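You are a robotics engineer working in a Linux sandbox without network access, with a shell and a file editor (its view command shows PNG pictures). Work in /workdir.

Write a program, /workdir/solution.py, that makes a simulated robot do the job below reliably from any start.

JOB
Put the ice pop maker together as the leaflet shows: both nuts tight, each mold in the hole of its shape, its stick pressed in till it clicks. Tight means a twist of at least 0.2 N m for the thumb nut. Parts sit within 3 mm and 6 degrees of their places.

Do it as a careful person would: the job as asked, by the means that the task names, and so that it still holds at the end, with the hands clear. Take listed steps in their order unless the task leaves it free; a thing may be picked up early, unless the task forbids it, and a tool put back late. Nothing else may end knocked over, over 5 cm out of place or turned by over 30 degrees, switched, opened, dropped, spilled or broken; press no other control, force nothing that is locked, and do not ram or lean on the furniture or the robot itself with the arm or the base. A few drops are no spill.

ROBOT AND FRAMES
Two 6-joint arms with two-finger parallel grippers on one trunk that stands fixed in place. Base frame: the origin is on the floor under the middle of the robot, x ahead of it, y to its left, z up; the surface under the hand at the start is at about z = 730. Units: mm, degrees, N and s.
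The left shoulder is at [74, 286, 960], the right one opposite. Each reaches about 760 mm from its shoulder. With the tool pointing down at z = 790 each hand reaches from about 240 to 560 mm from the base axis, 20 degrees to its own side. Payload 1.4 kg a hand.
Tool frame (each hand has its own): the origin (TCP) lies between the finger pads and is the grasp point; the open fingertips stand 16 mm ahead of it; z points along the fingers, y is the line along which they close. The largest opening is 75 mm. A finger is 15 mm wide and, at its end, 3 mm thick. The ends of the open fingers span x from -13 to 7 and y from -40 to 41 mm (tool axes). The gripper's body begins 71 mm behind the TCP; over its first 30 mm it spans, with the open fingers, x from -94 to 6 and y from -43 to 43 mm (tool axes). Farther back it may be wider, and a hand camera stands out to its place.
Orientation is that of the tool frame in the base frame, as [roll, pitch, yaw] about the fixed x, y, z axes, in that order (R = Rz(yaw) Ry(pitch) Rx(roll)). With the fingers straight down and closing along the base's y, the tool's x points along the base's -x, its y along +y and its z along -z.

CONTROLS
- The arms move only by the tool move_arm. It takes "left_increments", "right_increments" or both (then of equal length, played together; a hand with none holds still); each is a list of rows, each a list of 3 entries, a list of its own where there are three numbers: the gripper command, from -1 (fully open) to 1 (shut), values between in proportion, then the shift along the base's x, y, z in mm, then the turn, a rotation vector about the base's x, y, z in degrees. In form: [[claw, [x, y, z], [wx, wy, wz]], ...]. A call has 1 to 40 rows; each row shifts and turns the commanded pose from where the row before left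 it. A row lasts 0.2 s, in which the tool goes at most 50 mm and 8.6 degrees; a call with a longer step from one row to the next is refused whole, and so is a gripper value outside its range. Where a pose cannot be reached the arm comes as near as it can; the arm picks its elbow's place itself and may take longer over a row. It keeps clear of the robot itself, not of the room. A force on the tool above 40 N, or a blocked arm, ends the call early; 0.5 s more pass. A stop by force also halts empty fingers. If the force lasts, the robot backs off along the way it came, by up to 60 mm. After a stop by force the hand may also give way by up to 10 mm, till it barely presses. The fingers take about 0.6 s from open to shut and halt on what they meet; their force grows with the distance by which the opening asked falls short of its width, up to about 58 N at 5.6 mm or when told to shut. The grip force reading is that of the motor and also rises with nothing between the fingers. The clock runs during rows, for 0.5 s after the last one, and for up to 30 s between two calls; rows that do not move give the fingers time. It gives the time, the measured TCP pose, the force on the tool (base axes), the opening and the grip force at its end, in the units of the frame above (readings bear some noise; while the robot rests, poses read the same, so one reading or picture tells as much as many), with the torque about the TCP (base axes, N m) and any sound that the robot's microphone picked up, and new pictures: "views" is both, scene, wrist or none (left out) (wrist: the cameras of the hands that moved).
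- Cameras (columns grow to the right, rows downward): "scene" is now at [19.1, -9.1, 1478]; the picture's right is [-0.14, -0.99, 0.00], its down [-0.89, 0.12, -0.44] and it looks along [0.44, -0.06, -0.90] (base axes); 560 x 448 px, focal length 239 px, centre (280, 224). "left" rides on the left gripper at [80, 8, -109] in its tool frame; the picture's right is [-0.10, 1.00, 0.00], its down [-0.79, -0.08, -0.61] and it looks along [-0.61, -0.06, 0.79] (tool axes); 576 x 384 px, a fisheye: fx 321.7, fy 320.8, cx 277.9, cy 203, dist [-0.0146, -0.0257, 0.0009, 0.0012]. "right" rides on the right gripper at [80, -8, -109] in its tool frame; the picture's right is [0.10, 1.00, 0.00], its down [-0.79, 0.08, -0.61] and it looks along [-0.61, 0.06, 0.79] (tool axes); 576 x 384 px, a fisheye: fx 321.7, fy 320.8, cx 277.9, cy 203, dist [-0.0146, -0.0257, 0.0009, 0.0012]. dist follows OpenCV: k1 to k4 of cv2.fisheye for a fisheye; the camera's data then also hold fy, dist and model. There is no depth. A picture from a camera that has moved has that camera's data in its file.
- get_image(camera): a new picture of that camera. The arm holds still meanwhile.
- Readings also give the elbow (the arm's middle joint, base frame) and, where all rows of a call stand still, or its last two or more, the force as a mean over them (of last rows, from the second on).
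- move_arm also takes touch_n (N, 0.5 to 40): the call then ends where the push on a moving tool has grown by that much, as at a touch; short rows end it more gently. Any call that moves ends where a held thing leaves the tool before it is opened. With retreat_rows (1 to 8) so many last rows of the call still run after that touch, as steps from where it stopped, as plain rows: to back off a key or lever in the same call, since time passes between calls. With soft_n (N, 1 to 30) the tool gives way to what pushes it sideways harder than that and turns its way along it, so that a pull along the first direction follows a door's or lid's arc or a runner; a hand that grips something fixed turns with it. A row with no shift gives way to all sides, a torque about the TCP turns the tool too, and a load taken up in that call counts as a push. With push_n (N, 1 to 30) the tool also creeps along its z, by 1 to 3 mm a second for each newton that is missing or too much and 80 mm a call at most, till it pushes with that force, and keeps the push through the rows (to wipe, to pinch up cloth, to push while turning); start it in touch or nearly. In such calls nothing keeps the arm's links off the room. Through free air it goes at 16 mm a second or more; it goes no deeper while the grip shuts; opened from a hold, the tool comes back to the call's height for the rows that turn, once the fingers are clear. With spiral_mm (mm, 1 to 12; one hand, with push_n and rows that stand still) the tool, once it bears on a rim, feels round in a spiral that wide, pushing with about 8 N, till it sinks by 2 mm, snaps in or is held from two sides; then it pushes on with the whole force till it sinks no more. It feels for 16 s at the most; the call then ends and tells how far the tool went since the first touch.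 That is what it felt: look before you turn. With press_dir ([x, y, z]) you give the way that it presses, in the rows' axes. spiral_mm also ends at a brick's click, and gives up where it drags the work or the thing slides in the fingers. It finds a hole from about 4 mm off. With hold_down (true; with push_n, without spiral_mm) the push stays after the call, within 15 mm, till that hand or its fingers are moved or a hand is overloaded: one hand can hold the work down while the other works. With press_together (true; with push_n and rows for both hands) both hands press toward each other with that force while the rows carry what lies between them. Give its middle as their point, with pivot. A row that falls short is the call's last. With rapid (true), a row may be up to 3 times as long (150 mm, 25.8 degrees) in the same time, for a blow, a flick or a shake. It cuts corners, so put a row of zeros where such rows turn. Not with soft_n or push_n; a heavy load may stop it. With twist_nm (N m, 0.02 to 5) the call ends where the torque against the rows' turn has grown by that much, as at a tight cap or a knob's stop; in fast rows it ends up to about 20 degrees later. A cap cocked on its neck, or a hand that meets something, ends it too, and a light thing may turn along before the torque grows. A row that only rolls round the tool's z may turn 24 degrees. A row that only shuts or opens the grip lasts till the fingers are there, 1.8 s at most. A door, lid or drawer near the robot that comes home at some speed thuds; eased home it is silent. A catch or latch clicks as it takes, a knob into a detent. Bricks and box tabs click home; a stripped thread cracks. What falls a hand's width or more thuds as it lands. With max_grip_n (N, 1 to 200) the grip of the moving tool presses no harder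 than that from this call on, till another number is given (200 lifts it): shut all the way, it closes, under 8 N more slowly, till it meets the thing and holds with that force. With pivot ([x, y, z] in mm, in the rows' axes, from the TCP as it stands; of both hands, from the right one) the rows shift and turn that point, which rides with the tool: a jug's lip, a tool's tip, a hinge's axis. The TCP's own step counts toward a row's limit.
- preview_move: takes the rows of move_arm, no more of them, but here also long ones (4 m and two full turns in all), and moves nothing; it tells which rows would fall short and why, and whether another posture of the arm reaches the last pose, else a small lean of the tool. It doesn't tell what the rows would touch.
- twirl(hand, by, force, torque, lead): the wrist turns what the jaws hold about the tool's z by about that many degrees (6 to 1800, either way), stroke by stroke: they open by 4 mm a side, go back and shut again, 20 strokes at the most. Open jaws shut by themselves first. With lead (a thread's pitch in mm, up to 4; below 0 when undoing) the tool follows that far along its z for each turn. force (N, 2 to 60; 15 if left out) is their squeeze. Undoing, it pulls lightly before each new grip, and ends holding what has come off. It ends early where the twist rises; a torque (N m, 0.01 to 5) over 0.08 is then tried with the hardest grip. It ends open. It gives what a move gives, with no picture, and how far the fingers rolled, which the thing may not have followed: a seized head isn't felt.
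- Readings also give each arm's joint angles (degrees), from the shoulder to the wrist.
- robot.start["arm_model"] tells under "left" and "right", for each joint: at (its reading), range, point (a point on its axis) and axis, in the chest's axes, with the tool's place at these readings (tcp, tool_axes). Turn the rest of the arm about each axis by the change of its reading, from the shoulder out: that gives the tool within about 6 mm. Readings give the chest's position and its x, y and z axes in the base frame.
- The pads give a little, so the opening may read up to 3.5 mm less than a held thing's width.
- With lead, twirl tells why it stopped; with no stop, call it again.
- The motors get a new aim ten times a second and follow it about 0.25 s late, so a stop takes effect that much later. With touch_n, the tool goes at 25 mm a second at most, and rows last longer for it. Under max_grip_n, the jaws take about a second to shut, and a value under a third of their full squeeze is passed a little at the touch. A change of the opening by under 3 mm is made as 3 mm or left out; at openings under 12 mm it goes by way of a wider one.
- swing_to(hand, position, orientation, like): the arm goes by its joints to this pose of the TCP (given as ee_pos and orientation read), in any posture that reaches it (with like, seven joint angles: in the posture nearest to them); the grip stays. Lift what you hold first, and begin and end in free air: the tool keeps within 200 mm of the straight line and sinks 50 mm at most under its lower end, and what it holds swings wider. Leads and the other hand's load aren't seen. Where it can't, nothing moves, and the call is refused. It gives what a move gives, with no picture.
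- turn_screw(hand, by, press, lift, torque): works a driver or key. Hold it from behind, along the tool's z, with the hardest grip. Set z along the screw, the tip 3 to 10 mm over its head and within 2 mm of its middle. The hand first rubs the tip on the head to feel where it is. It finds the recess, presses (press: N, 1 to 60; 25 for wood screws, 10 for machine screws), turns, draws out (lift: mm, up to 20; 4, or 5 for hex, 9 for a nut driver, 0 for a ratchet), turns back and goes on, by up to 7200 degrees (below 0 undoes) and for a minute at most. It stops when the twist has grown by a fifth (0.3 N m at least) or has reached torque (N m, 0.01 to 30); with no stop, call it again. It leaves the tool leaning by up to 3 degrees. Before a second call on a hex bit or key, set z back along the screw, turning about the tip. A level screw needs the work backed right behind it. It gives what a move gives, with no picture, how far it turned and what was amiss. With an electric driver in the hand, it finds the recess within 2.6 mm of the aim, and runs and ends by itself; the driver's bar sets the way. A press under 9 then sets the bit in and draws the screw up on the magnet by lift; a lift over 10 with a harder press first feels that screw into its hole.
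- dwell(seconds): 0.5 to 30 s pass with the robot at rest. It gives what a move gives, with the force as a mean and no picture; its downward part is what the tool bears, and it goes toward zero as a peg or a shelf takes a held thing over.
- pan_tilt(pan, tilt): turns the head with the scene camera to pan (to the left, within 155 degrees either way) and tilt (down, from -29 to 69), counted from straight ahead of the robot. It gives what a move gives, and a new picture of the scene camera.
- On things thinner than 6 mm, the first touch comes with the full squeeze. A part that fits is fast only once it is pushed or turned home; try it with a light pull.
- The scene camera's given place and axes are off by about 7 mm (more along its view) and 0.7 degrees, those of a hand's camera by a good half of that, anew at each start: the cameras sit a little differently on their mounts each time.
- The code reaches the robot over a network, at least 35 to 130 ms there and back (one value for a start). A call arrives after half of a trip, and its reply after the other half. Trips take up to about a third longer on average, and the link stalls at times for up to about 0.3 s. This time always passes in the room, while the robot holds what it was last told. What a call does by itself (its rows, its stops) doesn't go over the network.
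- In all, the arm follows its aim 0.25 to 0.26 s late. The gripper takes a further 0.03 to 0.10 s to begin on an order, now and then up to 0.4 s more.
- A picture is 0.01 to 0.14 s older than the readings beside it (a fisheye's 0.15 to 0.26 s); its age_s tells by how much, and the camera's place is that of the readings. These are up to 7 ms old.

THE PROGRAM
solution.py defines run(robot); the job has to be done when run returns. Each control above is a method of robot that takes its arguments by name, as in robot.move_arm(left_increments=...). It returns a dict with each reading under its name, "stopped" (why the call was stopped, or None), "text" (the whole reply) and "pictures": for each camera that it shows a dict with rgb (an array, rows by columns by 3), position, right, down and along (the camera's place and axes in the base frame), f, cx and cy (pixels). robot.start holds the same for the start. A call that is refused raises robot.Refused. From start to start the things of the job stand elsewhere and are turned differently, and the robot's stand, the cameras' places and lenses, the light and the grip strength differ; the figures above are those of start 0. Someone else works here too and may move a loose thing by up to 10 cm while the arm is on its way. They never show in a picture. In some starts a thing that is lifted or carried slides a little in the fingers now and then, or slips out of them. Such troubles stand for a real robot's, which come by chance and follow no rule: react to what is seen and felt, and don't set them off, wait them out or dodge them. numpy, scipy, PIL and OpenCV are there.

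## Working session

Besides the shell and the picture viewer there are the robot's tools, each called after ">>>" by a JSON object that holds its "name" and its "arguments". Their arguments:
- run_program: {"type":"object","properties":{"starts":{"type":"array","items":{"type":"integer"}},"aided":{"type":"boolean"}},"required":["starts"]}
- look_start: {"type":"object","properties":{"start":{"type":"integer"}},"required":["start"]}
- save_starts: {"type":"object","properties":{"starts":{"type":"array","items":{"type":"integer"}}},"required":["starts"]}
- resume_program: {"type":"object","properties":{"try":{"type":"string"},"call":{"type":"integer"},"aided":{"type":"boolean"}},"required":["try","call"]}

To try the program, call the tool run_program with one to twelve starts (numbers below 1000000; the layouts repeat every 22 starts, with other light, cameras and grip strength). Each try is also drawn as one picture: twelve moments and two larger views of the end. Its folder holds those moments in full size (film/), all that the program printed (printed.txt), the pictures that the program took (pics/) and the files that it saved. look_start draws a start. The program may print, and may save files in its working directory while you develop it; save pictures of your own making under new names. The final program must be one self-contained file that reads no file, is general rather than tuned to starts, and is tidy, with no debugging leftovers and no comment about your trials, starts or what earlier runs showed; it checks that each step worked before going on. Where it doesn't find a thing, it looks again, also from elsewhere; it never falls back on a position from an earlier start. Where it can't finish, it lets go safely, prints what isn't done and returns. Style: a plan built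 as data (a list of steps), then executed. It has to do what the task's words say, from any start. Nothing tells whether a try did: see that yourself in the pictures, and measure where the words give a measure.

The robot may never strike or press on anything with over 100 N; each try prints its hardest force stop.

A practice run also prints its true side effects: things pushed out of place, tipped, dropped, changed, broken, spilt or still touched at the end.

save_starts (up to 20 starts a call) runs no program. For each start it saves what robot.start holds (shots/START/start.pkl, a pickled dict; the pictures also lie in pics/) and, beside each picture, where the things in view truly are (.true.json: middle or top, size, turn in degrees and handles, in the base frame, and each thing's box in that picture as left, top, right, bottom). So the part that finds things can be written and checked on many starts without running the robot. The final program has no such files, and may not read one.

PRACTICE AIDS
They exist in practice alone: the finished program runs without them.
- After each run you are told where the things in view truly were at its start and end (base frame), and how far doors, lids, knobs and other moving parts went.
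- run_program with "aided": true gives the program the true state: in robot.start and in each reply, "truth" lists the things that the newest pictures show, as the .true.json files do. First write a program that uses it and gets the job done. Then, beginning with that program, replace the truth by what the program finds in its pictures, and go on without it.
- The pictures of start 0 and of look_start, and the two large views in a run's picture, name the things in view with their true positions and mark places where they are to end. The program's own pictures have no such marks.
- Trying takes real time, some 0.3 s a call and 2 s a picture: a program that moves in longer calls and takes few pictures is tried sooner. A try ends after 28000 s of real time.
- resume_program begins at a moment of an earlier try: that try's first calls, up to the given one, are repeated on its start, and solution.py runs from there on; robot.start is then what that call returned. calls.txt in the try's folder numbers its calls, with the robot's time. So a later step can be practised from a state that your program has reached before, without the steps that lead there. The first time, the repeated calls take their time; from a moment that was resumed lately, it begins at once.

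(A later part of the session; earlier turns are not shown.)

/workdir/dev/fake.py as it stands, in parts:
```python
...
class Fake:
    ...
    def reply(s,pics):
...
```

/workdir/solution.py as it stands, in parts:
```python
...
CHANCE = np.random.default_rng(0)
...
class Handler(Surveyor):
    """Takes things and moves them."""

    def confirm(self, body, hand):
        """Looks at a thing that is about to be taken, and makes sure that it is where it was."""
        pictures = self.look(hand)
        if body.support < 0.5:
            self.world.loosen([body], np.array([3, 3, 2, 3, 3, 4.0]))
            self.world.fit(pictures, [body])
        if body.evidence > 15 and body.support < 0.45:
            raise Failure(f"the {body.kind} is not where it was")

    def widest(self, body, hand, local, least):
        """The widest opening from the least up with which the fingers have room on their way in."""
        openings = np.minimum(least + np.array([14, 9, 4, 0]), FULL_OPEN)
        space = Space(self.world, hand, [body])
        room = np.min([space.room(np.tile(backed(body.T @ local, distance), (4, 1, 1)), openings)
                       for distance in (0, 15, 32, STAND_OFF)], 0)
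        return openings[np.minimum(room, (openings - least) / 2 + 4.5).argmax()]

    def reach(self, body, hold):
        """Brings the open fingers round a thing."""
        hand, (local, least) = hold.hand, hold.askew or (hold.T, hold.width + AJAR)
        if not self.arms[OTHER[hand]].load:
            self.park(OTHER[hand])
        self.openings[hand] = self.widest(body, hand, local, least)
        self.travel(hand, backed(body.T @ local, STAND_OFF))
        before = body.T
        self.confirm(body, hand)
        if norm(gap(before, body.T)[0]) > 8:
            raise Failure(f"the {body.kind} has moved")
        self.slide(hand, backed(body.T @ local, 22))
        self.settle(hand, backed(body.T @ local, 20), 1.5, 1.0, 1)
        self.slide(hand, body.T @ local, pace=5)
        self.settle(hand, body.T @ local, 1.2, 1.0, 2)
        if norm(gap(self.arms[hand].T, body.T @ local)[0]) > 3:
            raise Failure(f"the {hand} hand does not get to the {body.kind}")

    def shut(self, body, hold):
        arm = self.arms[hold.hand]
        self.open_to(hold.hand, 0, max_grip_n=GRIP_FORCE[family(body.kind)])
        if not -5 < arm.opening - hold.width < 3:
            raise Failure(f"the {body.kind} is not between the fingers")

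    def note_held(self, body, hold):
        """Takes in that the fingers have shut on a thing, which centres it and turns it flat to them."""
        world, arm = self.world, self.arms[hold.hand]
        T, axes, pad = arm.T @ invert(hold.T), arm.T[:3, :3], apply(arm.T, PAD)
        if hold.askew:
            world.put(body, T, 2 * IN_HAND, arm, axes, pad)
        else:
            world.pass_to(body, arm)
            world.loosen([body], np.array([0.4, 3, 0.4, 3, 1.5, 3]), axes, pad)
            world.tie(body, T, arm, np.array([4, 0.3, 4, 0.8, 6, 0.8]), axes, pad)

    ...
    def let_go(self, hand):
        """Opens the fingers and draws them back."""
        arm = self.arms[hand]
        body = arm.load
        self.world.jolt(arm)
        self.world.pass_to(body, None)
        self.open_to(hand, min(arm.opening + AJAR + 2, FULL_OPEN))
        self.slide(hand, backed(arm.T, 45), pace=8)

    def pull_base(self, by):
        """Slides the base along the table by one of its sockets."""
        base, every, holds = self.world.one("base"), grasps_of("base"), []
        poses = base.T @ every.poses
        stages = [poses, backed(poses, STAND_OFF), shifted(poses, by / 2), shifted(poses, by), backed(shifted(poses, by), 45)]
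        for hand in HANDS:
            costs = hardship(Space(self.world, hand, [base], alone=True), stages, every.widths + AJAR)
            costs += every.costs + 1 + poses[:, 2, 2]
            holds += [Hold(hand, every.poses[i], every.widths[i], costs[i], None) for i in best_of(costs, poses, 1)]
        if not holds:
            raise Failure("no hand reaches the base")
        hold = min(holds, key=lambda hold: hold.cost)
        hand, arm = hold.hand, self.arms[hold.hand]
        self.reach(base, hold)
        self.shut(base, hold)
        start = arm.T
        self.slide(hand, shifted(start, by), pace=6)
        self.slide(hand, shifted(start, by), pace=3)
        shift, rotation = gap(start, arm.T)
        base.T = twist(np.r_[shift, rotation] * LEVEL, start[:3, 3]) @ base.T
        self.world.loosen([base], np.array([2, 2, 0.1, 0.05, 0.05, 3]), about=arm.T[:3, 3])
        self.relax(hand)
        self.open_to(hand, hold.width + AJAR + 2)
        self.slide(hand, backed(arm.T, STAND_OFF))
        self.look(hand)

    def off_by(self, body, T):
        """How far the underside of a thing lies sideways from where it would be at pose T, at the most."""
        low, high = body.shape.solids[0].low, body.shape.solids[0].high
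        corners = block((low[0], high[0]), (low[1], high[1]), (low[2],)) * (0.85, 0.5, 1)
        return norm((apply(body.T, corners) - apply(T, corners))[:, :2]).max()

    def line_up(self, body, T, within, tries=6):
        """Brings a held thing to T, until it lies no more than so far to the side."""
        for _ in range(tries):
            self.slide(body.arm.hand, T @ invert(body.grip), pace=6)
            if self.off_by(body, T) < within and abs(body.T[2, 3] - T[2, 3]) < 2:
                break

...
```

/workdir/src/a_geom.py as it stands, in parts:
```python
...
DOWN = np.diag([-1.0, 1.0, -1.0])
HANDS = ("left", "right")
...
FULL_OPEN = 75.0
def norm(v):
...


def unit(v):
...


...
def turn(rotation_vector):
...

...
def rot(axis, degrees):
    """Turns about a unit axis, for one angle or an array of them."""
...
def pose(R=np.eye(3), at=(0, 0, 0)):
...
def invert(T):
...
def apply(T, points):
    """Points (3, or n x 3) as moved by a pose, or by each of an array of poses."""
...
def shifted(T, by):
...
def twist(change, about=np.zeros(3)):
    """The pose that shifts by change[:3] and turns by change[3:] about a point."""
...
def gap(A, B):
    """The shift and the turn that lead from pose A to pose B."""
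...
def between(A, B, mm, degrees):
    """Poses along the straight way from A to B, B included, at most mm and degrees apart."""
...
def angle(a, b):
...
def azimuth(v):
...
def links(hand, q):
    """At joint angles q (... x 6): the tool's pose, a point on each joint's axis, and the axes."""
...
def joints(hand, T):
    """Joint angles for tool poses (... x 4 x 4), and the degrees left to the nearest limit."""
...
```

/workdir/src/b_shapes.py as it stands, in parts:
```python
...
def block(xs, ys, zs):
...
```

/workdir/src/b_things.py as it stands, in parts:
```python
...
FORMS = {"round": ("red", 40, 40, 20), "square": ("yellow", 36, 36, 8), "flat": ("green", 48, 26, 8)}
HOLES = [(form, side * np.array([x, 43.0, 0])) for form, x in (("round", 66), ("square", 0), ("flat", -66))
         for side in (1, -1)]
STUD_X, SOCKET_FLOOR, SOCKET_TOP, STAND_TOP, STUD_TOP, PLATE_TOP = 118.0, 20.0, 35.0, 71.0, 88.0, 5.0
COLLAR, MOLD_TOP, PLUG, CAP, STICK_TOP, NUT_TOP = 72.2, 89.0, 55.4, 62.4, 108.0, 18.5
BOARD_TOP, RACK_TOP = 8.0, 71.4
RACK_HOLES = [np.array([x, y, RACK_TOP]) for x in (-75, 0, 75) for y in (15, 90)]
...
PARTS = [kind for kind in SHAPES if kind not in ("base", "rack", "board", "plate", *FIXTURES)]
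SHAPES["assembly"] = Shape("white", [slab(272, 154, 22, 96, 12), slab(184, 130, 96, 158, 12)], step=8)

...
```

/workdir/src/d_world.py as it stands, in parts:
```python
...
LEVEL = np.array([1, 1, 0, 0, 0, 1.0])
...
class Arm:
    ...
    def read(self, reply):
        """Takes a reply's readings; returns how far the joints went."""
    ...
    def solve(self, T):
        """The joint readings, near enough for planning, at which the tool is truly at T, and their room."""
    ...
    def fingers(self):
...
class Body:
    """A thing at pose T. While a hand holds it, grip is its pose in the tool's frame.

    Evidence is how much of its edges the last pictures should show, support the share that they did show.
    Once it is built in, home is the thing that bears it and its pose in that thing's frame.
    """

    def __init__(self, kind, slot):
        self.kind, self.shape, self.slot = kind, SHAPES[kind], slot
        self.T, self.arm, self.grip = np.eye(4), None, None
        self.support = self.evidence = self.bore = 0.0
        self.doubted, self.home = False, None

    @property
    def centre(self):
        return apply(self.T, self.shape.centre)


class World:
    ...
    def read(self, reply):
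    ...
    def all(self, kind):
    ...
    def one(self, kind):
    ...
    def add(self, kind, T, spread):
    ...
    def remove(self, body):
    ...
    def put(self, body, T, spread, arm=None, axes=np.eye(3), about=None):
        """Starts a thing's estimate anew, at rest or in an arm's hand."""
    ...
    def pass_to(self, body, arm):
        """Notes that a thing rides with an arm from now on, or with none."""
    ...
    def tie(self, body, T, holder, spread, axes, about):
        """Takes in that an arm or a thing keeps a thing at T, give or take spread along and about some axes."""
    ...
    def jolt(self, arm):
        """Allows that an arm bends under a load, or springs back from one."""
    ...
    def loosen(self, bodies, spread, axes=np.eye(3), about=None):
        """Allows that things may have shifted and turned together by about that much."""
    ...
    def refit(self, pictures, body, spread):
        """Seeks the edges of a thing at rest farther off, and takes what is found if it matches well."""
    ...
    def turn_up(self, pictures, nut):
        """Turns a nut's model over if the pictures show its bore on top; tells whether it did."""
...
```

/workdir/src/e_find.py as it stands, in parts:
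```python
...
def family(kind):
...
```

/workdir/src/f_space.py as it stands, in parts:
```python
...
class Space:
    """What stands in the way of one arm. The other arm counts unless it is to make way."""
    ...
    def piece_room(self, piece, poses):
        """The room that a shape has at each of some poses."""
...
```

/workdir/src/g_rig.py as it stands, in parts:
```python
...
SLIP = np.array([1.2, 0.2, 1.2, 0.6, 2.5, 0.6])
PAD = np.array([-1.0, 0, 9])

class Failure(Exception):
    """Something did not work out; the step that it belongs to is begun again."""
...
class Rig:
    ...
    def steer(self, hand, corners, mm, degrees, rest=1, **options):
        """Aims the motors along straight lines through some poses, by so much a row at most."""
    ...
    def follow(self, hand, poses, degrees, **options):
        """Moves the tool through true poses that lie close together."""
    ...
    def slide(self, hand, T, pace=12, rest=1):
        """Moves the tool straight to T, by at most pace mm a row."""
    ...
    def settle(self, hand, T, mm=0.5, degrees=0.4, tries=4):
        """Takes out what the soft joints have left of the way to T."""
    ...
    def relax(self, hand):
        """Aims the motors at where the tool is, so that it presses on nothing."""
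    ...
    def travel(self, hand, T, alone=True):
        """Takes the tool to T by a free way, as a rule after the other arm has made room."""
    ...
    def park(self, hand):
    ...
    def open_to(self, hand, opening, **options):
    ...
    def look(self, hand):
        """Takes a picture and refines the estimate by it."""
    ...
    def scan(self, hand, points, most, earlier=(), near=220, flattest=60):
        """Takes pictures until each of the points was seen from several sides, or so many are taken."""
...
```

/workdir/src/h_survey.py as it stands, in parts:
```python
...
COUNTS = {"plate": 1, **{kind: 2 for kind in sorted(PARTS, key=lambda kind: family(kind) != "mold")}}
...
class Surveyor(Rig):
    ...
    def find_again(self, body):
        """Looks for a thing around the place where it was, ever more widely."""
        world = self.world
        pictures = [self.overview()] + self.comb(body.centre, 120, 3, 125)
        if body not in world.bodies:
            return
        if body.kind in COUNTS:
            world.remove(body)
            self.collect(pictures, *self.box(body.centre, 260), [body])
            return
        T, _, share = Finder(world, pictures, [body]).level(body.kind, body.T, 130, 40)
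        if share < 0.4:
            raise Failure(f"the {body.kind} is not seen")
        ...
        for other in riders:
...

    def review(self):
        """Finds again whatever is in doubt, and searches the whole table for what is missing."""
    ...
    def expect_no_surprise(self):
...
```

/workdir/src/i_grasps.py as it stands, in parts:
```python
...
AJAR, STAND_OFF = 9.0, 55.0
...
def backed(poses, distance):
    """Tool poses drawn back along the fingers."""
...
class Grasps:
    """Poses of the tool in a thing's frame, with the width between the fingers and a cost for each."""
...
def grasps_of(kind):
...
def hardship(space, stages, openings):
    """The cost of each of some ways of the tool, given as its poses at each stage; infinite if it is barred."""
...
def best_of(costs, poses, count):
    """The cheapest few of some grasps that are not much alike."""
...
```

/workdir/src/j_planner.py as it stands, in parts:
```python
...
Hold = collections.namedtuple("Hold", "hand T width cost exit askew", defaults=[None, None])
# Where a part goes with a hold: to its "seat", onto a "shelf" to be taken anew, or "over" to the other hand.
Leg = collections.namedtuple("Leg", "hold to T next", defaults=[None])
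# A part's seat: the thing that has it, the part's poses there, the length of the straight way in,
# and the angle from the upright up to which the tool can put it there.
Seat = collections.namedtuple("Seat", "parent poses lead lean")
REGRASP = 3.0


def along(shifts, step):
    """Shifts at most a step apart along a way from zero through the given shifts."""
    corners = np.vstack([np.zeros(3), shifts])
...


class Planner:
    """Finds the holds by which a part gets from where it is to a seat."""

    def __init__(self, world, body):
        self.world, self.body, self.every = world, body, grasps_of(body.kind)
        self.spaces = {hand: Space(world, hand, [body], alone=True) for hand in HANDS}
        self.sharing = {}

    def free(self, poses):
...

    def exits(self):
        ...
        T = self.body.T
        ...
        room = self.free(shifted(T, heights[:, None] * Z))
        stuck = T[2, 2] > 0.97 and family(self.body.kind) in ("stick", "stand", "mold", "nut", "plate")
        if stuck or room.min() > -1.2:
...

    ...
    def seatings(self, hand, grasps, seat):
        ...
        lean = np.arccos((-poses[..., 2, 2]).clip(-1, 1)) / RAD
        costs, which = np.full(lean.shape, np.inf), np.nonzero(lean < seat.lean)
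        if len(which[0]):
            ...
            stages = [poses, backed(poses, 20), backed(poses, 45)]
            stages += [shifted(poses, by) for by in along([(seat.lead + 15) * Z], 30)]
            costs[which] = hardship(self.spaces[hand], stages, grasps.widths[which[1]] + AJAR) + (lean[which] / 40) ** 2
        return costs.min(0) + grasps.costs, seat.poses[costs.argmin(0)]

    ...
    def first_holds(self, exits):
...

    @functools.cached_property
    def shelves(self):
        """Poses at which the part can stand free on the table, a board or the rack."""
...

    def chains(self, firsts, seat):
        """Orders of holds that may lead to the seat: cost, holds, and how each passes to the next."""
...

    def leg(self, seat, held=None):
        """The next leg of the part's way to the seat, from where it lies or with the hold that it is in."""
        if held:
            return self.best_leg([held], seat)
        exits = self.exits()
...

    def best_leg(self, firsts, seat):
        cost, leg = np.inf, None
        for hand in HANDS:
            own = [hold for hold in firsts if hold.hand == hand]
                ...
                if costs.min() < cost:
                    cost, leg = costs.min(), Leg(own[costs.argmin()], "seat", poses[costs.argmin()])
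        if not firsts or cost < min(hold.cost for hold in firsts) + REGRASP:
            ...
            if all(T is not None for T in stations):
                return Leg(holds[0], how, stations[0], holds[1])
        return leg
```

```bash
cd /workdir; python3 - <<'E'
def sub(f,a,b):
    s=open(f).read();assert s.count(a)==1,(f,a,s.count(a));open(f,'w').write(s.replace(a,b))
sub('src/d_world.py',"Once it is built in, home is the thing that bears it and its pose in that thing's frame.","Once it is built in, home names its place.")
sub('src/h_survey.py','''        if body not in world.bodies:
            return
''','')
f='src/j_planner.py'
s=open(f).read();i=s.index('# Where a part goes');j=s.index('def along')
s=s[:i]+'''# Where a part goes with a hold: to its "seat", onto a "shelf" to be taken anew, or "over" to the other hand.
Leg = collections.namedtuple("Leg", "cost hold to T next", defaults=[None])
# A part's seat: the thing that has it, the part's poses there, the heights over them at which the part has to
# get past a rim (each with its play), the tool's greatest angle from the upright, and the hands that may do it.
Seat = collections.namedtuple("Seat", "parent poses gates lean hands", defaults=[HANDS])
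REGRASP = 3.0
RESTS = {"stick": (104, 116), "mold": (0, 83, 180), "stand": (0, 90), "nut": (0, 90, 180), "plate": (0,)}


'''+s[j:]
open(f,'w').write(s)
sub(f,'''    """Finds the holds by which a part gets from where it is to a seat."""

    def __init__(self, world, body):
        self.world, self.body, self.every = world, body, grasps_of(body.kind)
        self.spaces = {hand: Space(world, hand, [body], alone=True) for hand in HANDS}
        self.sharing = {}
''','''    """Finds the holds by which a part gets from where it is to a seat; whim varies the choice."""

    def __init__(self, world, body, whim=0.0, without=()):
        every = grasps_of(body.kind)
        self.every = Grasps(every.poses, every.widths, every.costs + whim * CHANCE.random(len(every.costs)))
        self.world, self.body, self.sharing = world, body, {}
        self.spaces = {hand: Space(world, hand, [body, *without], alone=True) for hand in HANDS}
''')
sub(f,'''stuck = T[2, 2] > 0.97 and family(self.body.kind) in ("stick", "stand", "mold", "nut", "plate")''','stuck = T[2, 2] > 0.97')
sub(f,'which = np.full(lean.shape, np.inf), np.nonzero(lean < seat.lean)','which = np.full(lean.shape, np.inf), np.nonzero((lean < seat.lean) & (hand in seat.hands))')
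sub(f,'along([(seat.lead + 15) * Z], 30)]','along([(seat.gates[0][0] + 15) * Z], 30)]')
sub(f,'''            costs[which] = hardship(self.spaces[hand], stages, grasps.widths[which[1]] + AJAR) + (lean[which] / 40) ** 2
''','''            openings = grasps.widths[which[1]] + AJAR
            costs[which] = hardship(self.spaces[hand], stages, openings) + (lean[which] / 45) ** 2
''')
s=open(f).read();i=s.index('    @functools.cached_property\n    def shelves');j=s.index('    def chains')
s=s[:i]+'''    @functools.lru_cache(maxsize=4)
    def shelves(self, leans):
        """Poses at which the part can rest free on the table, a board or the rack."""
        world, shape = self.world, self.body.shape
        rack, board, plate = (world.one(kind) for kind in ("rack", "board", "plate"))
        areas = [(rack.T, (-150, 150), (200, 500), 0), (board.T, (-120, -115), (120, 115), BOARD_TOP),
                 (rack.T, (-120, -110), (120, 110), BOARD_TOP)]
        if shape.radius < 20:
            areas += [(rack.T, (-95, -5), (95, 110), RACK_TOP)]
            areas += [(plate.T, (x - 15, -4), (x + 15, 4), PLATE_TOP) for x in (-70, 70) if plate]
        spots = np.vstack([apply(T, CHANCE.uniform((*low, z), (*high, z), (300, 3))) for T, low, high, z in areas])
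        spots = spots[cdist(spots, apply(rack.T, RACK_HOLES)).min(1) > 16]
        R = rot(Z, CHANCE.uniform(0, 360, len(spots))) @ rot(Y, CHANCE.choice(leans, len(spots)))
        poses = pose(R, spots - (R @ shape.centre) * (1, 1, 0) - (R[:, 2] @ shape.corners.T).min(1)[:, None] * Z)
        poses = poses[self.free(shifted(poses, 15 * Z)) > 13.5]
        return poses[(self.free(shifted(poses, 30 * Z)) > 25) & (self.free(shifted(poses, 90 * Z)) > 25)]

    def shelf(self, *holds, leans=(0,)):
        """A pose at which the part can be put down with one hold and taken up with the next."""
        poses, costs = self.shelves(leans), 0
        for hold in holds:
            if len(poses):
                tools = poses @ hold.T
                stages = [tools, backed(tools, 25), backed(tools, STAND_OFF), shifted(tools, 40 * Z)]
                own = hardship(self.spaces[hold.hand], stages, np.full(len(poses), hold.width + 20))
                poses, costs = poses[np.isfinite(own)], (costs + own)[np.isfinite(own)]
        return poses[costs.argmin()] if len(poses) else None

'''+s[j:]
open(f,'w').write(s)
sub(f,'''        cost, leg = np.inf, None
        for hand in HANDS:''','''        cost, leg = np.inf, None
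        for hand in seat.hands:''')
sub(f,'''                    cost, leg = costs.min(), Leg(own[costs.argmin()], "seat", poses[costs.argmin()])''','''                    cost = costs.min()
                    leg = Leg(cost, own[costs.argmin()], "seat", poses[costs.argmin()])''')
sub(f,'return Leg(holds[0], how, stations[0], holds[1])','return Leg(total, holds[0], how, stations[0], holds[1])')
sub(f,'''    def leg(self, seat, held=None):
        """The next leg of the part's way to the seat, from where it lies or with the hold that it is in."""
        if held:
            return self.best_leg([held], seat)''','''    def held(self):
        arm = self.body.arm
        return Hold(arm.hand, invert(self.body.grip), arm.opening, 0.0, None)

    def leg(self, seat):
        """The next leg of the part's way to the seat, from where it lies or with the hold that it is in."""
        if self.body.arm:
            return self.best_leg([self.held()], seat)''')
E
cat > src/k_seats.py <<'E'
# ------------------------------------------------------------------ where the parts belong

NUT_STARTS, NUT_ENDS, NUT_PINCH = STUD_TOP - 6.5, STAND_TOP + PLATE_TOP, 90.0
TOWARD = {"left": Y, "right": -Y, "far": X, "near": -X}
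STIFFNESS = np.array([1.4, 1.4, 1.4, 0.175, 0.175, 0.175])


def turned(at, turns):
    return pose(rot(Z, turns), at)


def farthest(body, points, where):
    """Of some points in a thing's frame, the one that lies most to a side of the table."""
    return max(points, key=lambda point: apply(body.T, point) @ TOWARD[where])


def built_in(world, kind, where):
    for body in world.all(kind):
        if body.home == where:
            return body
    raise Failure(f"the {where} {kind} is not in its place")


def sweep(world, hand, stand):
    """The tool's poses, 4 degrees apart, through which a hand can turn a nut clockwise on a stand."""
    poses = stand.T @ turned((0, 0, NUT_PINCH), -np.arange(0, 720, 4)) @ pose(DOWN, -DOWN @ PAD)
    space = Space(world, hand, [nut for nut in world.all("nut") if nut.arm or nut.home], alone=True)
    free = (space.arm.solve(poses)[1] > 8) & (space.arm.solve(shifted(poses, 30 * Z))[1] > 4)
    free &= space.room(poses, 40.0) > 3
    runs = [list(run) for is_free, run in itertools.groupby(range(len(poses)), free.__getitem__) if is_free]
    return poses[max(runs, key=len, default=[])]


def seat_of(world, kind, where):
    form, base = kind.split()[0], world.one("base")
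    if kind == "stand":
        at = farthest(base, [(end * STUD_X, 0, SOCKET_FLOOR) for end in (1, -1)], where)
        return Seat(base, turned(at, (0, 180)), [(SOCKET_TOP - SOCKET_FLOOR, 0.7)], 50)
    if kind == "plate":
        return Seat(base, turned((0, 0, SOCKET_FLOOR + STAND_TOP), (0, 180)), [(STUD_TOP - STAND_TOP, 0.7)], 50)
    if kind == "nut":
        stand = built_in(world, "stand", where)
        spans = {hand: len(sweep(world, hand, stand)) for hand in HANDS}
        hands = [hand for hand in HANDS if spans[hand] >= min(35, max(spans.values()))]
        return Seat(stand, turned(NUT_STARTS * Z, range(0, 360, 30)), [(STUD_TOP - NUT_STARTS, 0.7)], 6, hands)
    plate = built_in(world, "plate", "top")
    if family(kind) == "mold":
        at = farthest(plate, [at for hole, at in HOLES if hole == form], where) + (PLATE_TOP - COLLAR) * Z
        turns = range(0, 360, {"round": 30, "square": 90, "flat": 180}[form])
        return Seat(plate, turned(at, turns), [(COLLAR, 1.5), (14, 1.0)], 62)
    mold = built_in(world, form + " mold", where)
    lengthwise = azimuth(mold.T[:3, :3].T @ plate.T[:3, 0])
    turn_by = lengthwise if form == "round" else 90 * round(lengthwise / 90)
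    return Seat(mold, turned((MOLD_TOP - CAP) * Z, (turn_by, turn_by + 180)), [(CAP, 1.5), (CAP - PLUG + 1, 0.9)], 80)


def rack_seats(world):
    """The holes of the rack in which no stick stands."""
    rack = world.one("rack")
    caps = np.array([apply(stick.T, PLUG * Z) for stick in world.all("stick")])
    return [Seat(rack, turned(at - PLUG * Z, range(0, 360, 30)), [(PLUG, 1.0)], 95)
            for at in RACK_HOLES if norm(caps - apply(rack.T, at)).min() > 25]


def misfit(body, seat):
    """How far a part's middle lies beside and over its place in a seat, and how much it leans there."""
    T = invert(seat.parent.T) @ body.T
    off = apply(T, body.shape.centre) - apply(seat.poses[0], body.shape.centre)
    return norm(off[:2]), off[2], angle(T[:3, 2], Z)


def sits(body, seat, margin=1.0):
    beside, over, lean = misfit(body, seat)
    lowest = NUT_ENDS - NUT_STARTS if body.kind == "nut" else 0
    highest = 2 if family(body.kind) == "stick" else 0
    return beside < 3 * margin and lowest - 3 * margin < over < highest + 2.5 * margin and lean < 6 * margin


def straining(hand, aims, force):
    """The joint angles to aim at for the fingertips, blocked at some poses, to push with a force."""
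    q = joints(hand, aims)[0]
    T, points, axes = links(hand, q)
    return q + np.cross(axes, apply(T, FINGERTIP)[..., None, :] - points) @ force / 1000 / STIFFNESS
E
cat > src/l_handling.py <<'E'
# ------------------------------------------------------------------ taking, carrying and letting go

GRIP_FORCE = {"base": 50, "stand": 50, "plate": 200, "nut": 40, "mold": 25, "stick": 50}
NUDGED = np.array([1.5, 1.5, 0.3, 0.5, 0.5, 2.5])


class Handler(Surveyor):
    """Takes things and moves them."""

    whim = 0.0

    def confirm(self, body, hand):
        """Looks at a thing that is about to be taken, and makes sure that it is where it was."""
        world, before = self.world, body.T
        world.loosen([body], NUDGED)
        pictures = self.look(hand)
        if body.support < 0.5 and not body.arm:
            world.refit(pictures, body, np.array([4, 4, 2, 4, 4, 6]))
            body.doubted |= body.evidence > 20 and body.support < 0.4
        self.expect_no_surprise()
        if body.kind == "nut" and not body.arm and world.turn_up(pictures, body):
            raise Failure("the nut lies the other way up")
        if norm(gap(before, body.T)[0]) > 10 or angle(before[:3, 2], body.T[:3, 2]) > 8:
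            raise Failure(f"the {body.kind} has moved")

    def widest(self, body, hand, local, least):
        """The widest opening from the least up with which the fingers have room on their way in."""
        openings = np.minimum(least + np.array([14, 9, 4, 0]), FULL_OPEN)
        space = Space(self.world, hand, [body])
        room = np.min([space.room(np.tile(backed(body.T @ local, distance), (4, 1, 1)), openings)
                       for distance in (0, 15, 32, STAND_OFF)], 0)
        return openings[np.minimum(room, (openings - least) / 2 + 4.5).argmax()]

    def reach(self, body, hand, local, opening):
        """Brings the open fingers round a thing, to a pose in its frame."""
        self.openings[hand] = opening
        self.travel(hand, backed(body.T @ local, STAND_OFF), alone=not body.arm)
        self.confirm(body, hand)
        self.slide(hand, backed(body.T @ local, 32))
        self.settle(hand, backed(body.T @ local, 26), 1.5, 1.0, 1)
        self.slide(hand, body.T @ local, pace=5)
        self.settle(hand, body.T @ local, 1.2, 1.0, 2)
        if norm(gap(self.arms[hand].T, body.T @ local)[0]) > 3.5:
            self.world.loosen([body], 2 * NUDGED)
            raise Failure(f"the {hand} hand does not get to the {body.kind}")

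    def pinch(self, body, hold):
        """Brings the fingers round a thing and shuts them on it."""
        local, least = hold.askew or (hold.T, hold.width + AJAR)
        self.reach(body, hold.hand, local, self.widest(body, hold.hand, local, least))
        self.open_to(hold.hand, 0, max_grip_n=GRIP_FORCE[family(body.kind)])
        if not max(hold.width - 5, 0.8) < self.arms[hold.hand].opening < hold.width + 3.5:
            body.doubted = not body.arm
            raise Failure(f"the {body.kind} is not between the fingers")

    def note_held(self, body, hold):
        """Takes in that the fingers have shut on a thing, which centres it and turns it flat to them."""
        world, arm = self.world, self.arms[hold.hand]
        T, axes, pad = arm.T @ invert(hold.T), arm.T[:3, :3], apply(arm.T, PAD)
        if hold.askew:
            world.put(body, T, np.array([2.5, 1, 2.5, 3, 6, 3]), arm, axes, pad)
        else:
            world.pass_to(body, arm)
            world.loosen([body], np.array([0.4, 3, 0.4, 3, 1.5, 3]), axes, pad)
            world.tie(body, T, arm, np.array([4, 0.3, 4, 0.8, 6, 0.8]), axes, pad)

    def check_hold(self, body):
        """Makes sure by a picture how a thing lies in the fingers."""
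        self.look(body.arm.hand)
        self.expect_no_surprise()

    def take(self, body, hold):
        self.pinch(body, hold)
        self.note_held(body, hold)
        start, body.home = self.arms[hold.hand].T, None
        first = unit(hold.exit[0]) * min(norm(hold.exit[0]), 7)
        for by in along([first, *hold.exit], 30):
            self.slide(hold.hand, shifted(start, by), pace=7, rest=0)
        self.check_hold(body)

    def let_go(self, hand):
        """Opens the fingers and draws them back."""
        arm = self.arms[hand]
        self.world.jolt(arm)
        if arm.load:
            self.world.pass_to(arm.load, None)
        self.open_to(hand, arm.opening + AJAR + 2)
        self.slide(hand, backed(arm.T, 50), pace=8)

    def hand_over(self, body, leg):
        giver = body.arm.hand
        self.travel(giver, leg.T @ invert(body.grip))
        self.check_hold(body)
        self.pinch(body, leg.next)
        self.note_held(body, leg.next)
        self.let_go(giver)
        self.park(giver)
        self.check_hold(body)

    def put_down(self, body, T):
        """Sets a held thing down on a flat place."""
        hand = body.arm.hand
        self.travel(hand, shifted(T, 30 * Z) @ invert(body.grip))
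        self.check_hold(body)
        self.line_up(body, shifted(T, 6 * Z), 3)
        self.lower(hand, body.T[2, 3] - T[2, 3] + 3)
        self.let_go(hand)
        rest = shifted(T, (body.T[:3, 3] - T[:3, 3]) * (1, 1, 0))
        self.world.put(body, rest, np.array([3, 3, 1, 1, 1, 4] if T[2, 2] > 0.99 else [4, 4, 3, 6, 6, 6]))
        self.look(hand)

    def lay_aside(self, body):
        """Frees the hand that holds a thing, by putting the thing wherever it can rest."""
        planner = Planner(self.world, body)
        for leans in (RESTS[family(body.kind)][:1], RESTS[family(body.kind)]):
            T = planner.shelf(planner.held(), leans=leans)
            if T is not None:
                return self.put_down(body, T)
        raise Failure(f"there is no place to put the {body.kind} down")

    def fetch(self, bodies, seat):
        """Gets one of some parts into a hand that can seat it; gives the part and its pose in the seat."""
        bodies = [body for body in bodies if body.arm] or bodies
        for _ in range(5):
            legs = [(body, Planner(self.world, body, self.whim).leg(seat)) for body in bodies]
            body, leg = min(legs, key=lambda each: each[1].cost if each[1] else np.inf)
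            if not leg:
                if body.arm:
                    self.lay_aside(body)
                break
            bodies = [body]
            if not body.arm:
                self.take(body, leg.hold)
            if leg.to == "seat":
                return body, leg.T
            if leg.to == "over":
                self.hand_over(body, leg)
            else:
                self.put_down(body, leg.T)
        raise Failure(f"no way is found to bring the {bodies[0].kind} to its place")

    def withdraw(self, hand):
        """Gets a hand out of a tight spot, back along its fingers or upward."""
        arm, space = self.arms[hand], Space(self.world, hand)
        load = arm.load and (arm.load.shape, arm.load.grip)
        if not load and self.openings[hand] < arm.opening + 2 < FULL_OPEN and self.openings[hand] < 1:
            self.relax(hand)
            self.open_to(hand, arm.opening + AJAR + 5)
        if space.room([arm.T], load=load)[0] > 12:
            return
        ways = [np.array(between(arm.T, shifted(arm.T, length * way), 10, 9))
                for length in (50, 90) for way in ((Z,) if load else (-arm.T[:3, 2], Z))]
        ways = [way for way in ways if arm.solve(way)[1].min() > 1]
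        if ways:
            rooms = [space.room(way, load=load) for way in ways]
            self.slide(hand, ways[np.argmax([min(room[-1], 15) + 3 * room.min() for room in rooms])][-1], pace=7)

    def off_by(self, body, T):
        """How far the underside of a thing lies sideways from where it would be at pose T, at the most."""
        low, high = body.shape.solids[0].low, body.shape.solids[0].high
        corners = block((low[0], high[0]), (low[1], high[1]), (low[2],)) * (0.85, 0.5, 1)
        return norm((apply(body.T, corners) - apply(T, corners))[:, :2]).max()

    def line_up(self, body, T, within, tries=6):
        """Brings a held thing to T, until it lies no more than so far to the side."""
        for _ in range(tries):
            self.slide(body.arm.hand, T @ invert(body.grip), pace=6)
            if self.off_by(body, T) < within and abs(body.T[2, 3] - T[2, 3]) < 2:
                break

    def lower(self, hand, depth):
        """Aims the tool so much lower."""
        self.steer(hand, [shifted(self.aims[hand], -depth * Z)], 3, 9)
E
cat > src/m_fitting.py <<'E'
# ------------------------------------------------------------------ fitting the parts

SEATED = np.array([0.6, 0.6, 0.4, 0.6, 0.6, 1.5])
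NUT_OPENING, TIGHT = 40.0, 0.33


class Fitter(Handler):
    """Puts parts into their seats, screws them on and presses them home."""

    def shaken(self, shift=1.0):
        """Allows that the assembly has slid on the table, and rocked on its stands."""
        world, base = self.world, self.world.one("base")
        built = [body for body in world.bodies if body.home]
        world.loosen([base] + built, shift * np.array([1, 1, 0.05, 0.02, 0.02, 0.5]))
        world.loosen(built, shift * np.array([0.4, 0.4, 0.15, 0.5, 0.2, 0.1]), base.T[:3, :3], base.centre)
        for body in built:
            world.loosen([body], np.full(6, 0.15))

    def wiggle(self, hand, radius):
        aim = self.aims[hand]
        circle = rot(Z, np.arange(0, 720, 60)) @ X * radius
        self.steer(hand, [shifted(aim, by) for by in circle] + [aim], 8, 8)

    def insert(self, body, seat, T):
        """Lowers a held part into its seat, past each rim on the way, and keeps hold of it."""
        hand = body.arm.hand

        def over(height):
            return shifted(seat.parent.T @ T, height * Z)

        def height():
            return body.centre[2] - apply(over(0), body.shape.centre)[2]

        self.travel(hand, over(seat.gates[0][0] + 14) @ invert(body.grip))
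        for gate, play in seat.gates:
            for attempt in range(6):
                if attempt or height() > gate + 20:
                    self.line_up(body, over(gate + 9), 2)
                self.check_hold(body)
                astray = CHANCE.normal(size=3) * (1, 1, 0) * 0.35 * attempt
                self.line_up(body, shifted(over(gate + 3), astray), play)
                self.lower(hand, min(12, gate + 5.5))
                if height() > gate - 2.5:
                    self.wiggle(hand, 5)
                if height() < gate - 2.5:
                    break
                self.world.jolt(body.arm)
                self.world.loosen([seat.parent], SEATED)
                self.lower(hand, -10)
            else:
                raise Failure(f"the {body.kind} does not go in")
        if gate > 9:
            self.lower(hand, height() + 5)
        if height() > 3 and family(body.kind) != "stick":
            self.wiggle(hand, 5)

    def seat(self, body, seat, T):
        """Puts a held part into its seat, lets go of it and makes sure that it sits there."""
        world, hand = self.world, body.arm.hand
        self.insert(body, seat, T)
        self.lower(hand, -4)
        self.let_go(hand)
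        world.loosen([body], np.array([1, 1, 1.5, 1.5, 1.5, 1.5]))
        self.shaken(0.5)
        self.look(hand)
        self.expect_no_surprise()
        if not sits(body, seat, 2 if seat.parent.kind == "rack" else 1):
            raise Failure(f"the {body.kind} does not sit in its place")
        if family(body.kind) != "stick":
            T = seat.parent.T @ T
            world.tie(body, T, seat.parent, SEATED, T[:3, :3], T[:3, 3])

    def twist_nut(self, hand, stand, degrees, press=0.0, **options):
        """Turns the tool clockwise about a stud, pressing down by so much for all but the last of the way."""
        T, turns = self.arms[hand].T, np.linspace(0, degrees, 1 + math.ceil(degrees / 8))[1:]
        about = stand.T @ turned(np.zeros(3), -turns) @ invert(stand.T)
        sunk = press * (turns < degrees - 20)
        return self.follow(hand, shifted(about @ T, -sunk[:, None] * Z), 8.5, **options)

    def start_nut(self, nut, seat):
        """Sets a held nut on its stud and gives it the first turn."""
        hand, stand = nut.arm.hand, seat.parent
        poses = sweep(self.world, hand, stand)
        self.insert(nut, seat, turned(NUT_STARTS * Z, azimuth((invert(stand.T) @ poses[1] @ nut.grip)[:3, 0])))
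        self.twist_nut(hand, stand, 4 * len(poses) - 12, twist_nm=0.2)
        self.lower(hand, -4)
        self.world.jolt(nut.arm)
        self.world.pass_to(nut, None)
        self.world.put(nut, stand.T @ pose(at=NUT_STARTS * Z), SEATED)

    def regrip_nut(self, hand, poses, index, force):
        """Opens the fingers round a nut, rolls them to one of the poses of the sweep and shuts them again."""
        arm = self.arms[hand]
        self.open_to(hand, NUT_OPENING)
        now = (poses[:, :3, 0] @ arm.T[:3, 0]).argmax()
        way = np.linspace(now, index, 1 + math.ceil(abs(now - index) / 4)).round().astype(int)
        self.follow(hand, poses[way], 20, rapid=True)
        self.settle(hand, poses[index], 1.5, 1.5, 2)
        self.open_to(hand, 0, max_grip_n=force)
        if not 21 < arm.opening < 30:
            raise Failure("the nut is not between the fingers")

    def tighten(self, hand, stand, poses):
        """Turns a nut on in small steps with a hard grip; tells whether the twist has risen far enough."""
        self.regrip_nut(hand, poses, max(len(poses) // 2 - 10, 0), 200)
        torques = [0.0]
        while len(torques) < 24 and min(torques[-2:]) < TIGHT and torques[-1] < TIGHT + 0.09:
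            self.twist_nut(hand, stand, 3)
            torques.append(self.reply[hand + "_torque"][2])
        self.relax(hand)
        return np.sort(torques)[-3:].mean() > TIGHT - 0.05

    def screw_down(self, nut, seat, hand):
        """Turns a nut that sits on its stud, stroke by stroke, until it is tight."""
        world, arm, stand = self.world, self.arms[hand], seat.parent
        poses = sweep(world, hand, stand)
        if norm(arm.T[:3, 3] - poses[0, :3, 3]) > 10:
            self.reach(nut, hand, invert(nut.T) @ poses[0], NUT_OPENING)
        for _ in range(10 + 900 // len(poses)):
            self.regrip_nut(hand, poses, 0, 15)
            if self.twist_nut(hand, stand, 4 * len(poses) - 8, 3, twist_nm=0.15):
                continue
            self.open_to(hand, NUT_OPENING)
            self.shaken()
            world.put(nut, stand.T @ pose(at=(NUT_ENDS + 1.5) * Z), np.array([1, 1, 2.5, 1, 1, 1]))
            self.look(hand)
            poses = sweep(world, hand, stand)
            if apply(invert(stand.T), nut.T[:3, 3])[2] < NUT_ENDS + 3 and self.tighten(hand, stand, poses):
                self.let_go(hand)
                self.shaken(2)
                self.look(hand)
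                return
        raise Failure("the nut does not come tight")

    def pressings(self, stick, force):
        """The best hand, pose in a stick's frame and opening with which the fingertips bear on its cap."""
        options, tips = [], block((-4.5, 5.8), (0,), FINGERTIP[2:])
        for (axis, opening, cost), side, lean in itertools.product(((X, 27, 0), (Y, 17, 1)), (1, -1), range(-40, 41, 5)):
            along_fingers = rot(axis, lean) @ -Z
            R = np.c_[np.cross(side * axis, along_fingers), side * axis, along_fingers]
            lowest = min(tips @ R.T, key=lambda tip: tip[2]) if lean else R @ FINGERTIP
            options.append((pose(R, (CAP + 4) * Z - lowest), opening, cost + (lean / 40) ** 2))
        every = Grasps(*map(np.array, zip(*options)))
        poses, best = stick.T @ every.poses, (np.inf,)
        for hand in HANDS:
            space = Space(self.world, hand, [stick], alone=True)
            costs = hardship(space, [backed(poses, distance) for distance in (0, 25, STAND_OFF)], every.widths)
            q, strained = space.arm.solve(poses)[0], straining(hand, poses, force)
            costs += every.costs + norm(strained - q) / 15 + self.whim * CHANCE.random(len(costs))
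            costs[joints(hand, links(hand, strained)[0])[1] < 3] = np.inf
            if costs.min() < best[0]:
                best = costs.min(), hand, every.poses[costs.argmin()], every.widths[costs.argmin()]
        if len(best) == 1:
            raise Failure(f"no hand can press the {stick.kind}")
        return best[1:]

    def press_home(self, stick, seat):
        """Pushes on a stick's cap, at both sides of the handle and ever harder, until it clicks."""
        plate, snaps = self.world.one("plate"), self.snaps
        inward = -plate.T[:3, 1] * np.sign(apply(invert(plate.T), stick.centre)[1])
        way = unit(0.17 * inward - Z)
        hand, local, opening = self.pressings(stick, 35 * way)
        arm = self.arms[hand]
        self.reach(stick, hand, shifted(local, 4 * Z), opening)
        self.lower(hand, 7)
        start, touch = self.aims[hand], arm.T
        for force in (8, 14, 20, 25, 30, 34, 37):
            through = self.steer(hand, [links(hand, straining(hand, start, force * way))[0]], 7, 2, 2)
            if self.snaps > snaps or not through or norm(gap(touch, arm.T)[0]) > 14:
                break
        self.steer(hand, [start], 20, 5)
        self.slide(hand, backed(arm.T, STAND_OFF), pace=8)
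        self.world.jolt(arm)
        self.shaken(2)
        self.world.loosen([stick], np.array([0.5, 0.5, 2, 1, 1, 1]))
        self.look(hand)
        if self.snaps == snaps and (misfit(stick, seat)[1] > 0.8 or force < 30):
            raise Failure(f"the {stick.kind} does not click")
E
cat > src/n_job.py <<'E'
# ------------------------------------------------------------------ the job

# Steps of one stage may be taken in any order; a stage begins when the one before it is done.
Step = collections.namedtuple("Step", "stage action kind where", defaults=["", ""])
PLAN = [
    Step(0, "survey"),
    Step(1, "draw_near", "base"),
    Step(2, "stand_up", "sticks"),
    *[Step(3, "place", "stand", where) for where in ("left", "right")],
    Step(4, "place", "plate", "top"),
    *[Step(5, "screw", "nut", where) for where in ("right", "left")],
    *[Step(6, "place", form + " mold", where) for where in ("far", "near") for form in FORMS],
    *[Step(7, "plug", form + " stick", where) for where in ("far", "near") for form in FORMS],
    Step(8, "inspect"),
]
ATTEMPTS, WITHIN_REACH = 7, 430.0


class Job(Fitter):
    """The actions of the plan, and its execution."""

    def draw_near(self, kind, _):
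        """Slides the base along the table by one of its sockets, to where both hands reach down on it."""
        base, every, holds = self.world.one(kind), grasps_of(kind), []
        if base.T[0, 3] < WITHIN_REACH + 22:
            return
        space = Space(self.world, "left", [base], alone=True)
        space.floor -= 50
        shifts = block(np.arange(WITHIN_REACH - 10, base.T[0, 3], 10) - base.T[0, 3], (0, 15, 30, 45), (0,))
        rooms = np.array([space.piece_room(base.shape, shifted(base.T, along([by], 20))).min() for by in shifts])
        by = shifts[(shifts[:, 0] + shifts[:, 1] / 2 + 8 * (22 - rooms).clip(0)).argmin()]
        poses = base.T @ every.poses
        stages = [poses, backed(poses, STAND_OFF), shifted(poses, by / 2), backed(shifted(poses, by), 50),
                  shifted(poses, by)]
        for hand in HANDS:
            costs = hardship(Space(self.world, hand, [base], alone=True), stages, every.widths + AJAR)
            costs += every.costs + 1 + poses[:, 2, 2] + self.whim * CHANCE.random(len(costs))
            holds += [Hold(hand, every.poses[i], every.widths[i], costs[i], None) for i in best_of(costs, poses, 1)]
        if not holds:
            raise Failure("no hand reaches the base")
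        hold = min(holds, key=lambda hold: hold.cost)
        hand, arm = hold.hand, self.arms[hold.hand]
        self.pinch(base, hold)
        start = arm.T
        for pace in (6, 3):
            self.slide(hand, shifted(start, by), pace)
        base.T = twist(np.concatenate(gap(start, arm.T)) * LEVEL, start[:3, 3]) @ base.T
        self.world.loosen([base], np.array([2, 2, 0.1, 0.05, 0.05, 3]), about=arm.T[:3, 3])
        self.relax(hand)
        self.let_go(hand)
        self.look(hand)
        self.expect_no_surprise()

    def stand_up(self, *_):
        """Stands those sticks in the rack that no hand could get at once the assembly is in the way."""
        world = self.world
        for stick in [stick for stick in world.all("stick") if stick.arm or stick.T[2, 2] < 0.9]:
            if not stick.arm:
                gone = [body for body in world.bodies if body.kind in COUNTS]
                assembly = world.add("assembly", world.one("base").T, np.zeros(6))
                planner = Planner(world, stick, without=gone)
                exits = list(planner.exits())
                later = exits and min([hold.cost for hold in planner.first_holds(exits)] + [np.inf]) < 9
                world.remove(assembly)
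                if later:
                    continue
            for seat in rack_seats(world):
                if Planner(world, stick).leg(seat):
                    self.seat(stick, seat, self.fetch([stick], seat)[1])
                    break

    def candidates(self, kind, where):
        """The seat of a place, the part that is in it, and else the parts that could go there."""
        seat = seat_of(self.world, kind, where)
        spare = [body for body in self.world.all(kind) if not body.home]
        for body in self.world.all(kind):
            if body.home == where or body in spare and not body.arm and sits(body, seat):
                body.home = where
                return seat, body, []
        if not spare:
            raise Failure(f"no {kind} is found")
        return seat, None, spare

    def place(self, kind, where):
        seat, body, spare = self.candidates(kind, where)
        if not body:
            body, T = self.fetch(spare, seat)
            self.seat(body, seat, T)
            body.home = where
        return body, seat

    def screw(self, kind, where):
        seat, nut, spare = self.candidates(kind, where)
        if nut:
            hand = max(HANDS, key=lambda hand: len(sweep(self.world, hand, seat.parent)))
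        else:
            nut, _ = self.fetch(spare, seat)
            hand = nut.arm.hand
            self.start_nut(nut, seat)
            nut.home = where
        self.screw_down(nut, seat, hand)

    def plug(self, kind, where):
        self.press_home(*self.place(kind, where))

    def inspect(self, *_):
        """Looks the assembly over from both sides, and fits again what has come out of its place."""
        world = self.world
        self.shaken()
        points = apply(world.one("plate").T, block(np.linspace(-120, 120, 7), (-43, 43), (25,)))
        for hand in HANDS:
            self.scan(hand, points, 2, flattest=70)
        self.review()
        for step in PLAN:
            if step.where:
                seat, body, _ = self.candidates(step.kind, step.where)
                if body and not sits(body, seat, 1.5) and family(body.kind) in ("mold", "stick"):
                    body.home = body = None
                if not body:
                    getattr(self, step.action)(step.kind, step.where)
        for hand in HANDS:
            self.park(hand)

    def recover(self, keep):
        """Gets the hands clear, puts down what they hold unless it is of the kind to keep, and looks round."""
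        for _ in range(4):
            try:
                for hand in HANDS:
                    self.withdraw(hand)
                for body in [arm.load for arm in self.arms.values() if arm.load]:
                    if body.doubted or not keep or body.kind not in keep and family(body.kind) not in keep:
                        self.lay_aside(body)
                self.review()
                return
            except Failure as failure:
                print("While recovering:", failure)

    def attempt(self, step, count):
        """Tries a step; tells whether it worked."""
        self.whim = 0.5 * count
        try:
            getattr(self, step.action)(*[step.kind, step.where][:2 * bool(step.stage)])
            return True
        except Failure as failure:
            print(f"{describe(step)}, attempt {count + 1}: {failure}")
            self.recover(step.kind if count % 3 < 2 else None)
            return False

    def execute(self, plan):
        """Takes the steps stage by stage, a failed one again after the others; gives those that are not done."""
        left = list(plan)
        counts = collections.Counter()
        while left:
            holding = any(arm.load for arm in self.arms.values())
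            ready = [step for step in left if step.stage == left[0].stage and counts[step] < ATTEMPTS]
            if not ready:
                break
            if not holding or step not in ready:
                step = min(ready, key=lambda step: counts[step] // 2)
            if self.attempt(step, counts[step]):
                left.remove(step)
            counts[step] += 1
        return left

    def finish(self):
        self.recover(None)
        for hand in HANDS:
            with contextlib.suppress(Failure):
                self.park(hand)


def describe(step):
    return " ".join(word for word in (step.action.replace("_", " "), step.where, step.kind) if word)
E
cat > src/o_run.py <<'E'
def run(robot):
    job = Job(robot)
    left = job.execute(PLAN)
    if left:
        job.finish()
        print("Not done:", "; ".join(describe(step) for step in left))
    else:
        print("The ice pop maker is assembled.")
E
sed -i 's/^PAD = np.array(\[-1.0, 0, 9\])/PAD, FINGERTIP = np.array([-1.0, 0, 9]), np.array([0.6, 0, 15.5])/' src/g_rig.py; grep -n "PAD, " src/g_rig.py
```

```text
7:PAD, FINGERTIP = np.array([-1.0, 0, 9]), np.array([0.6, 0, 15.5])
```

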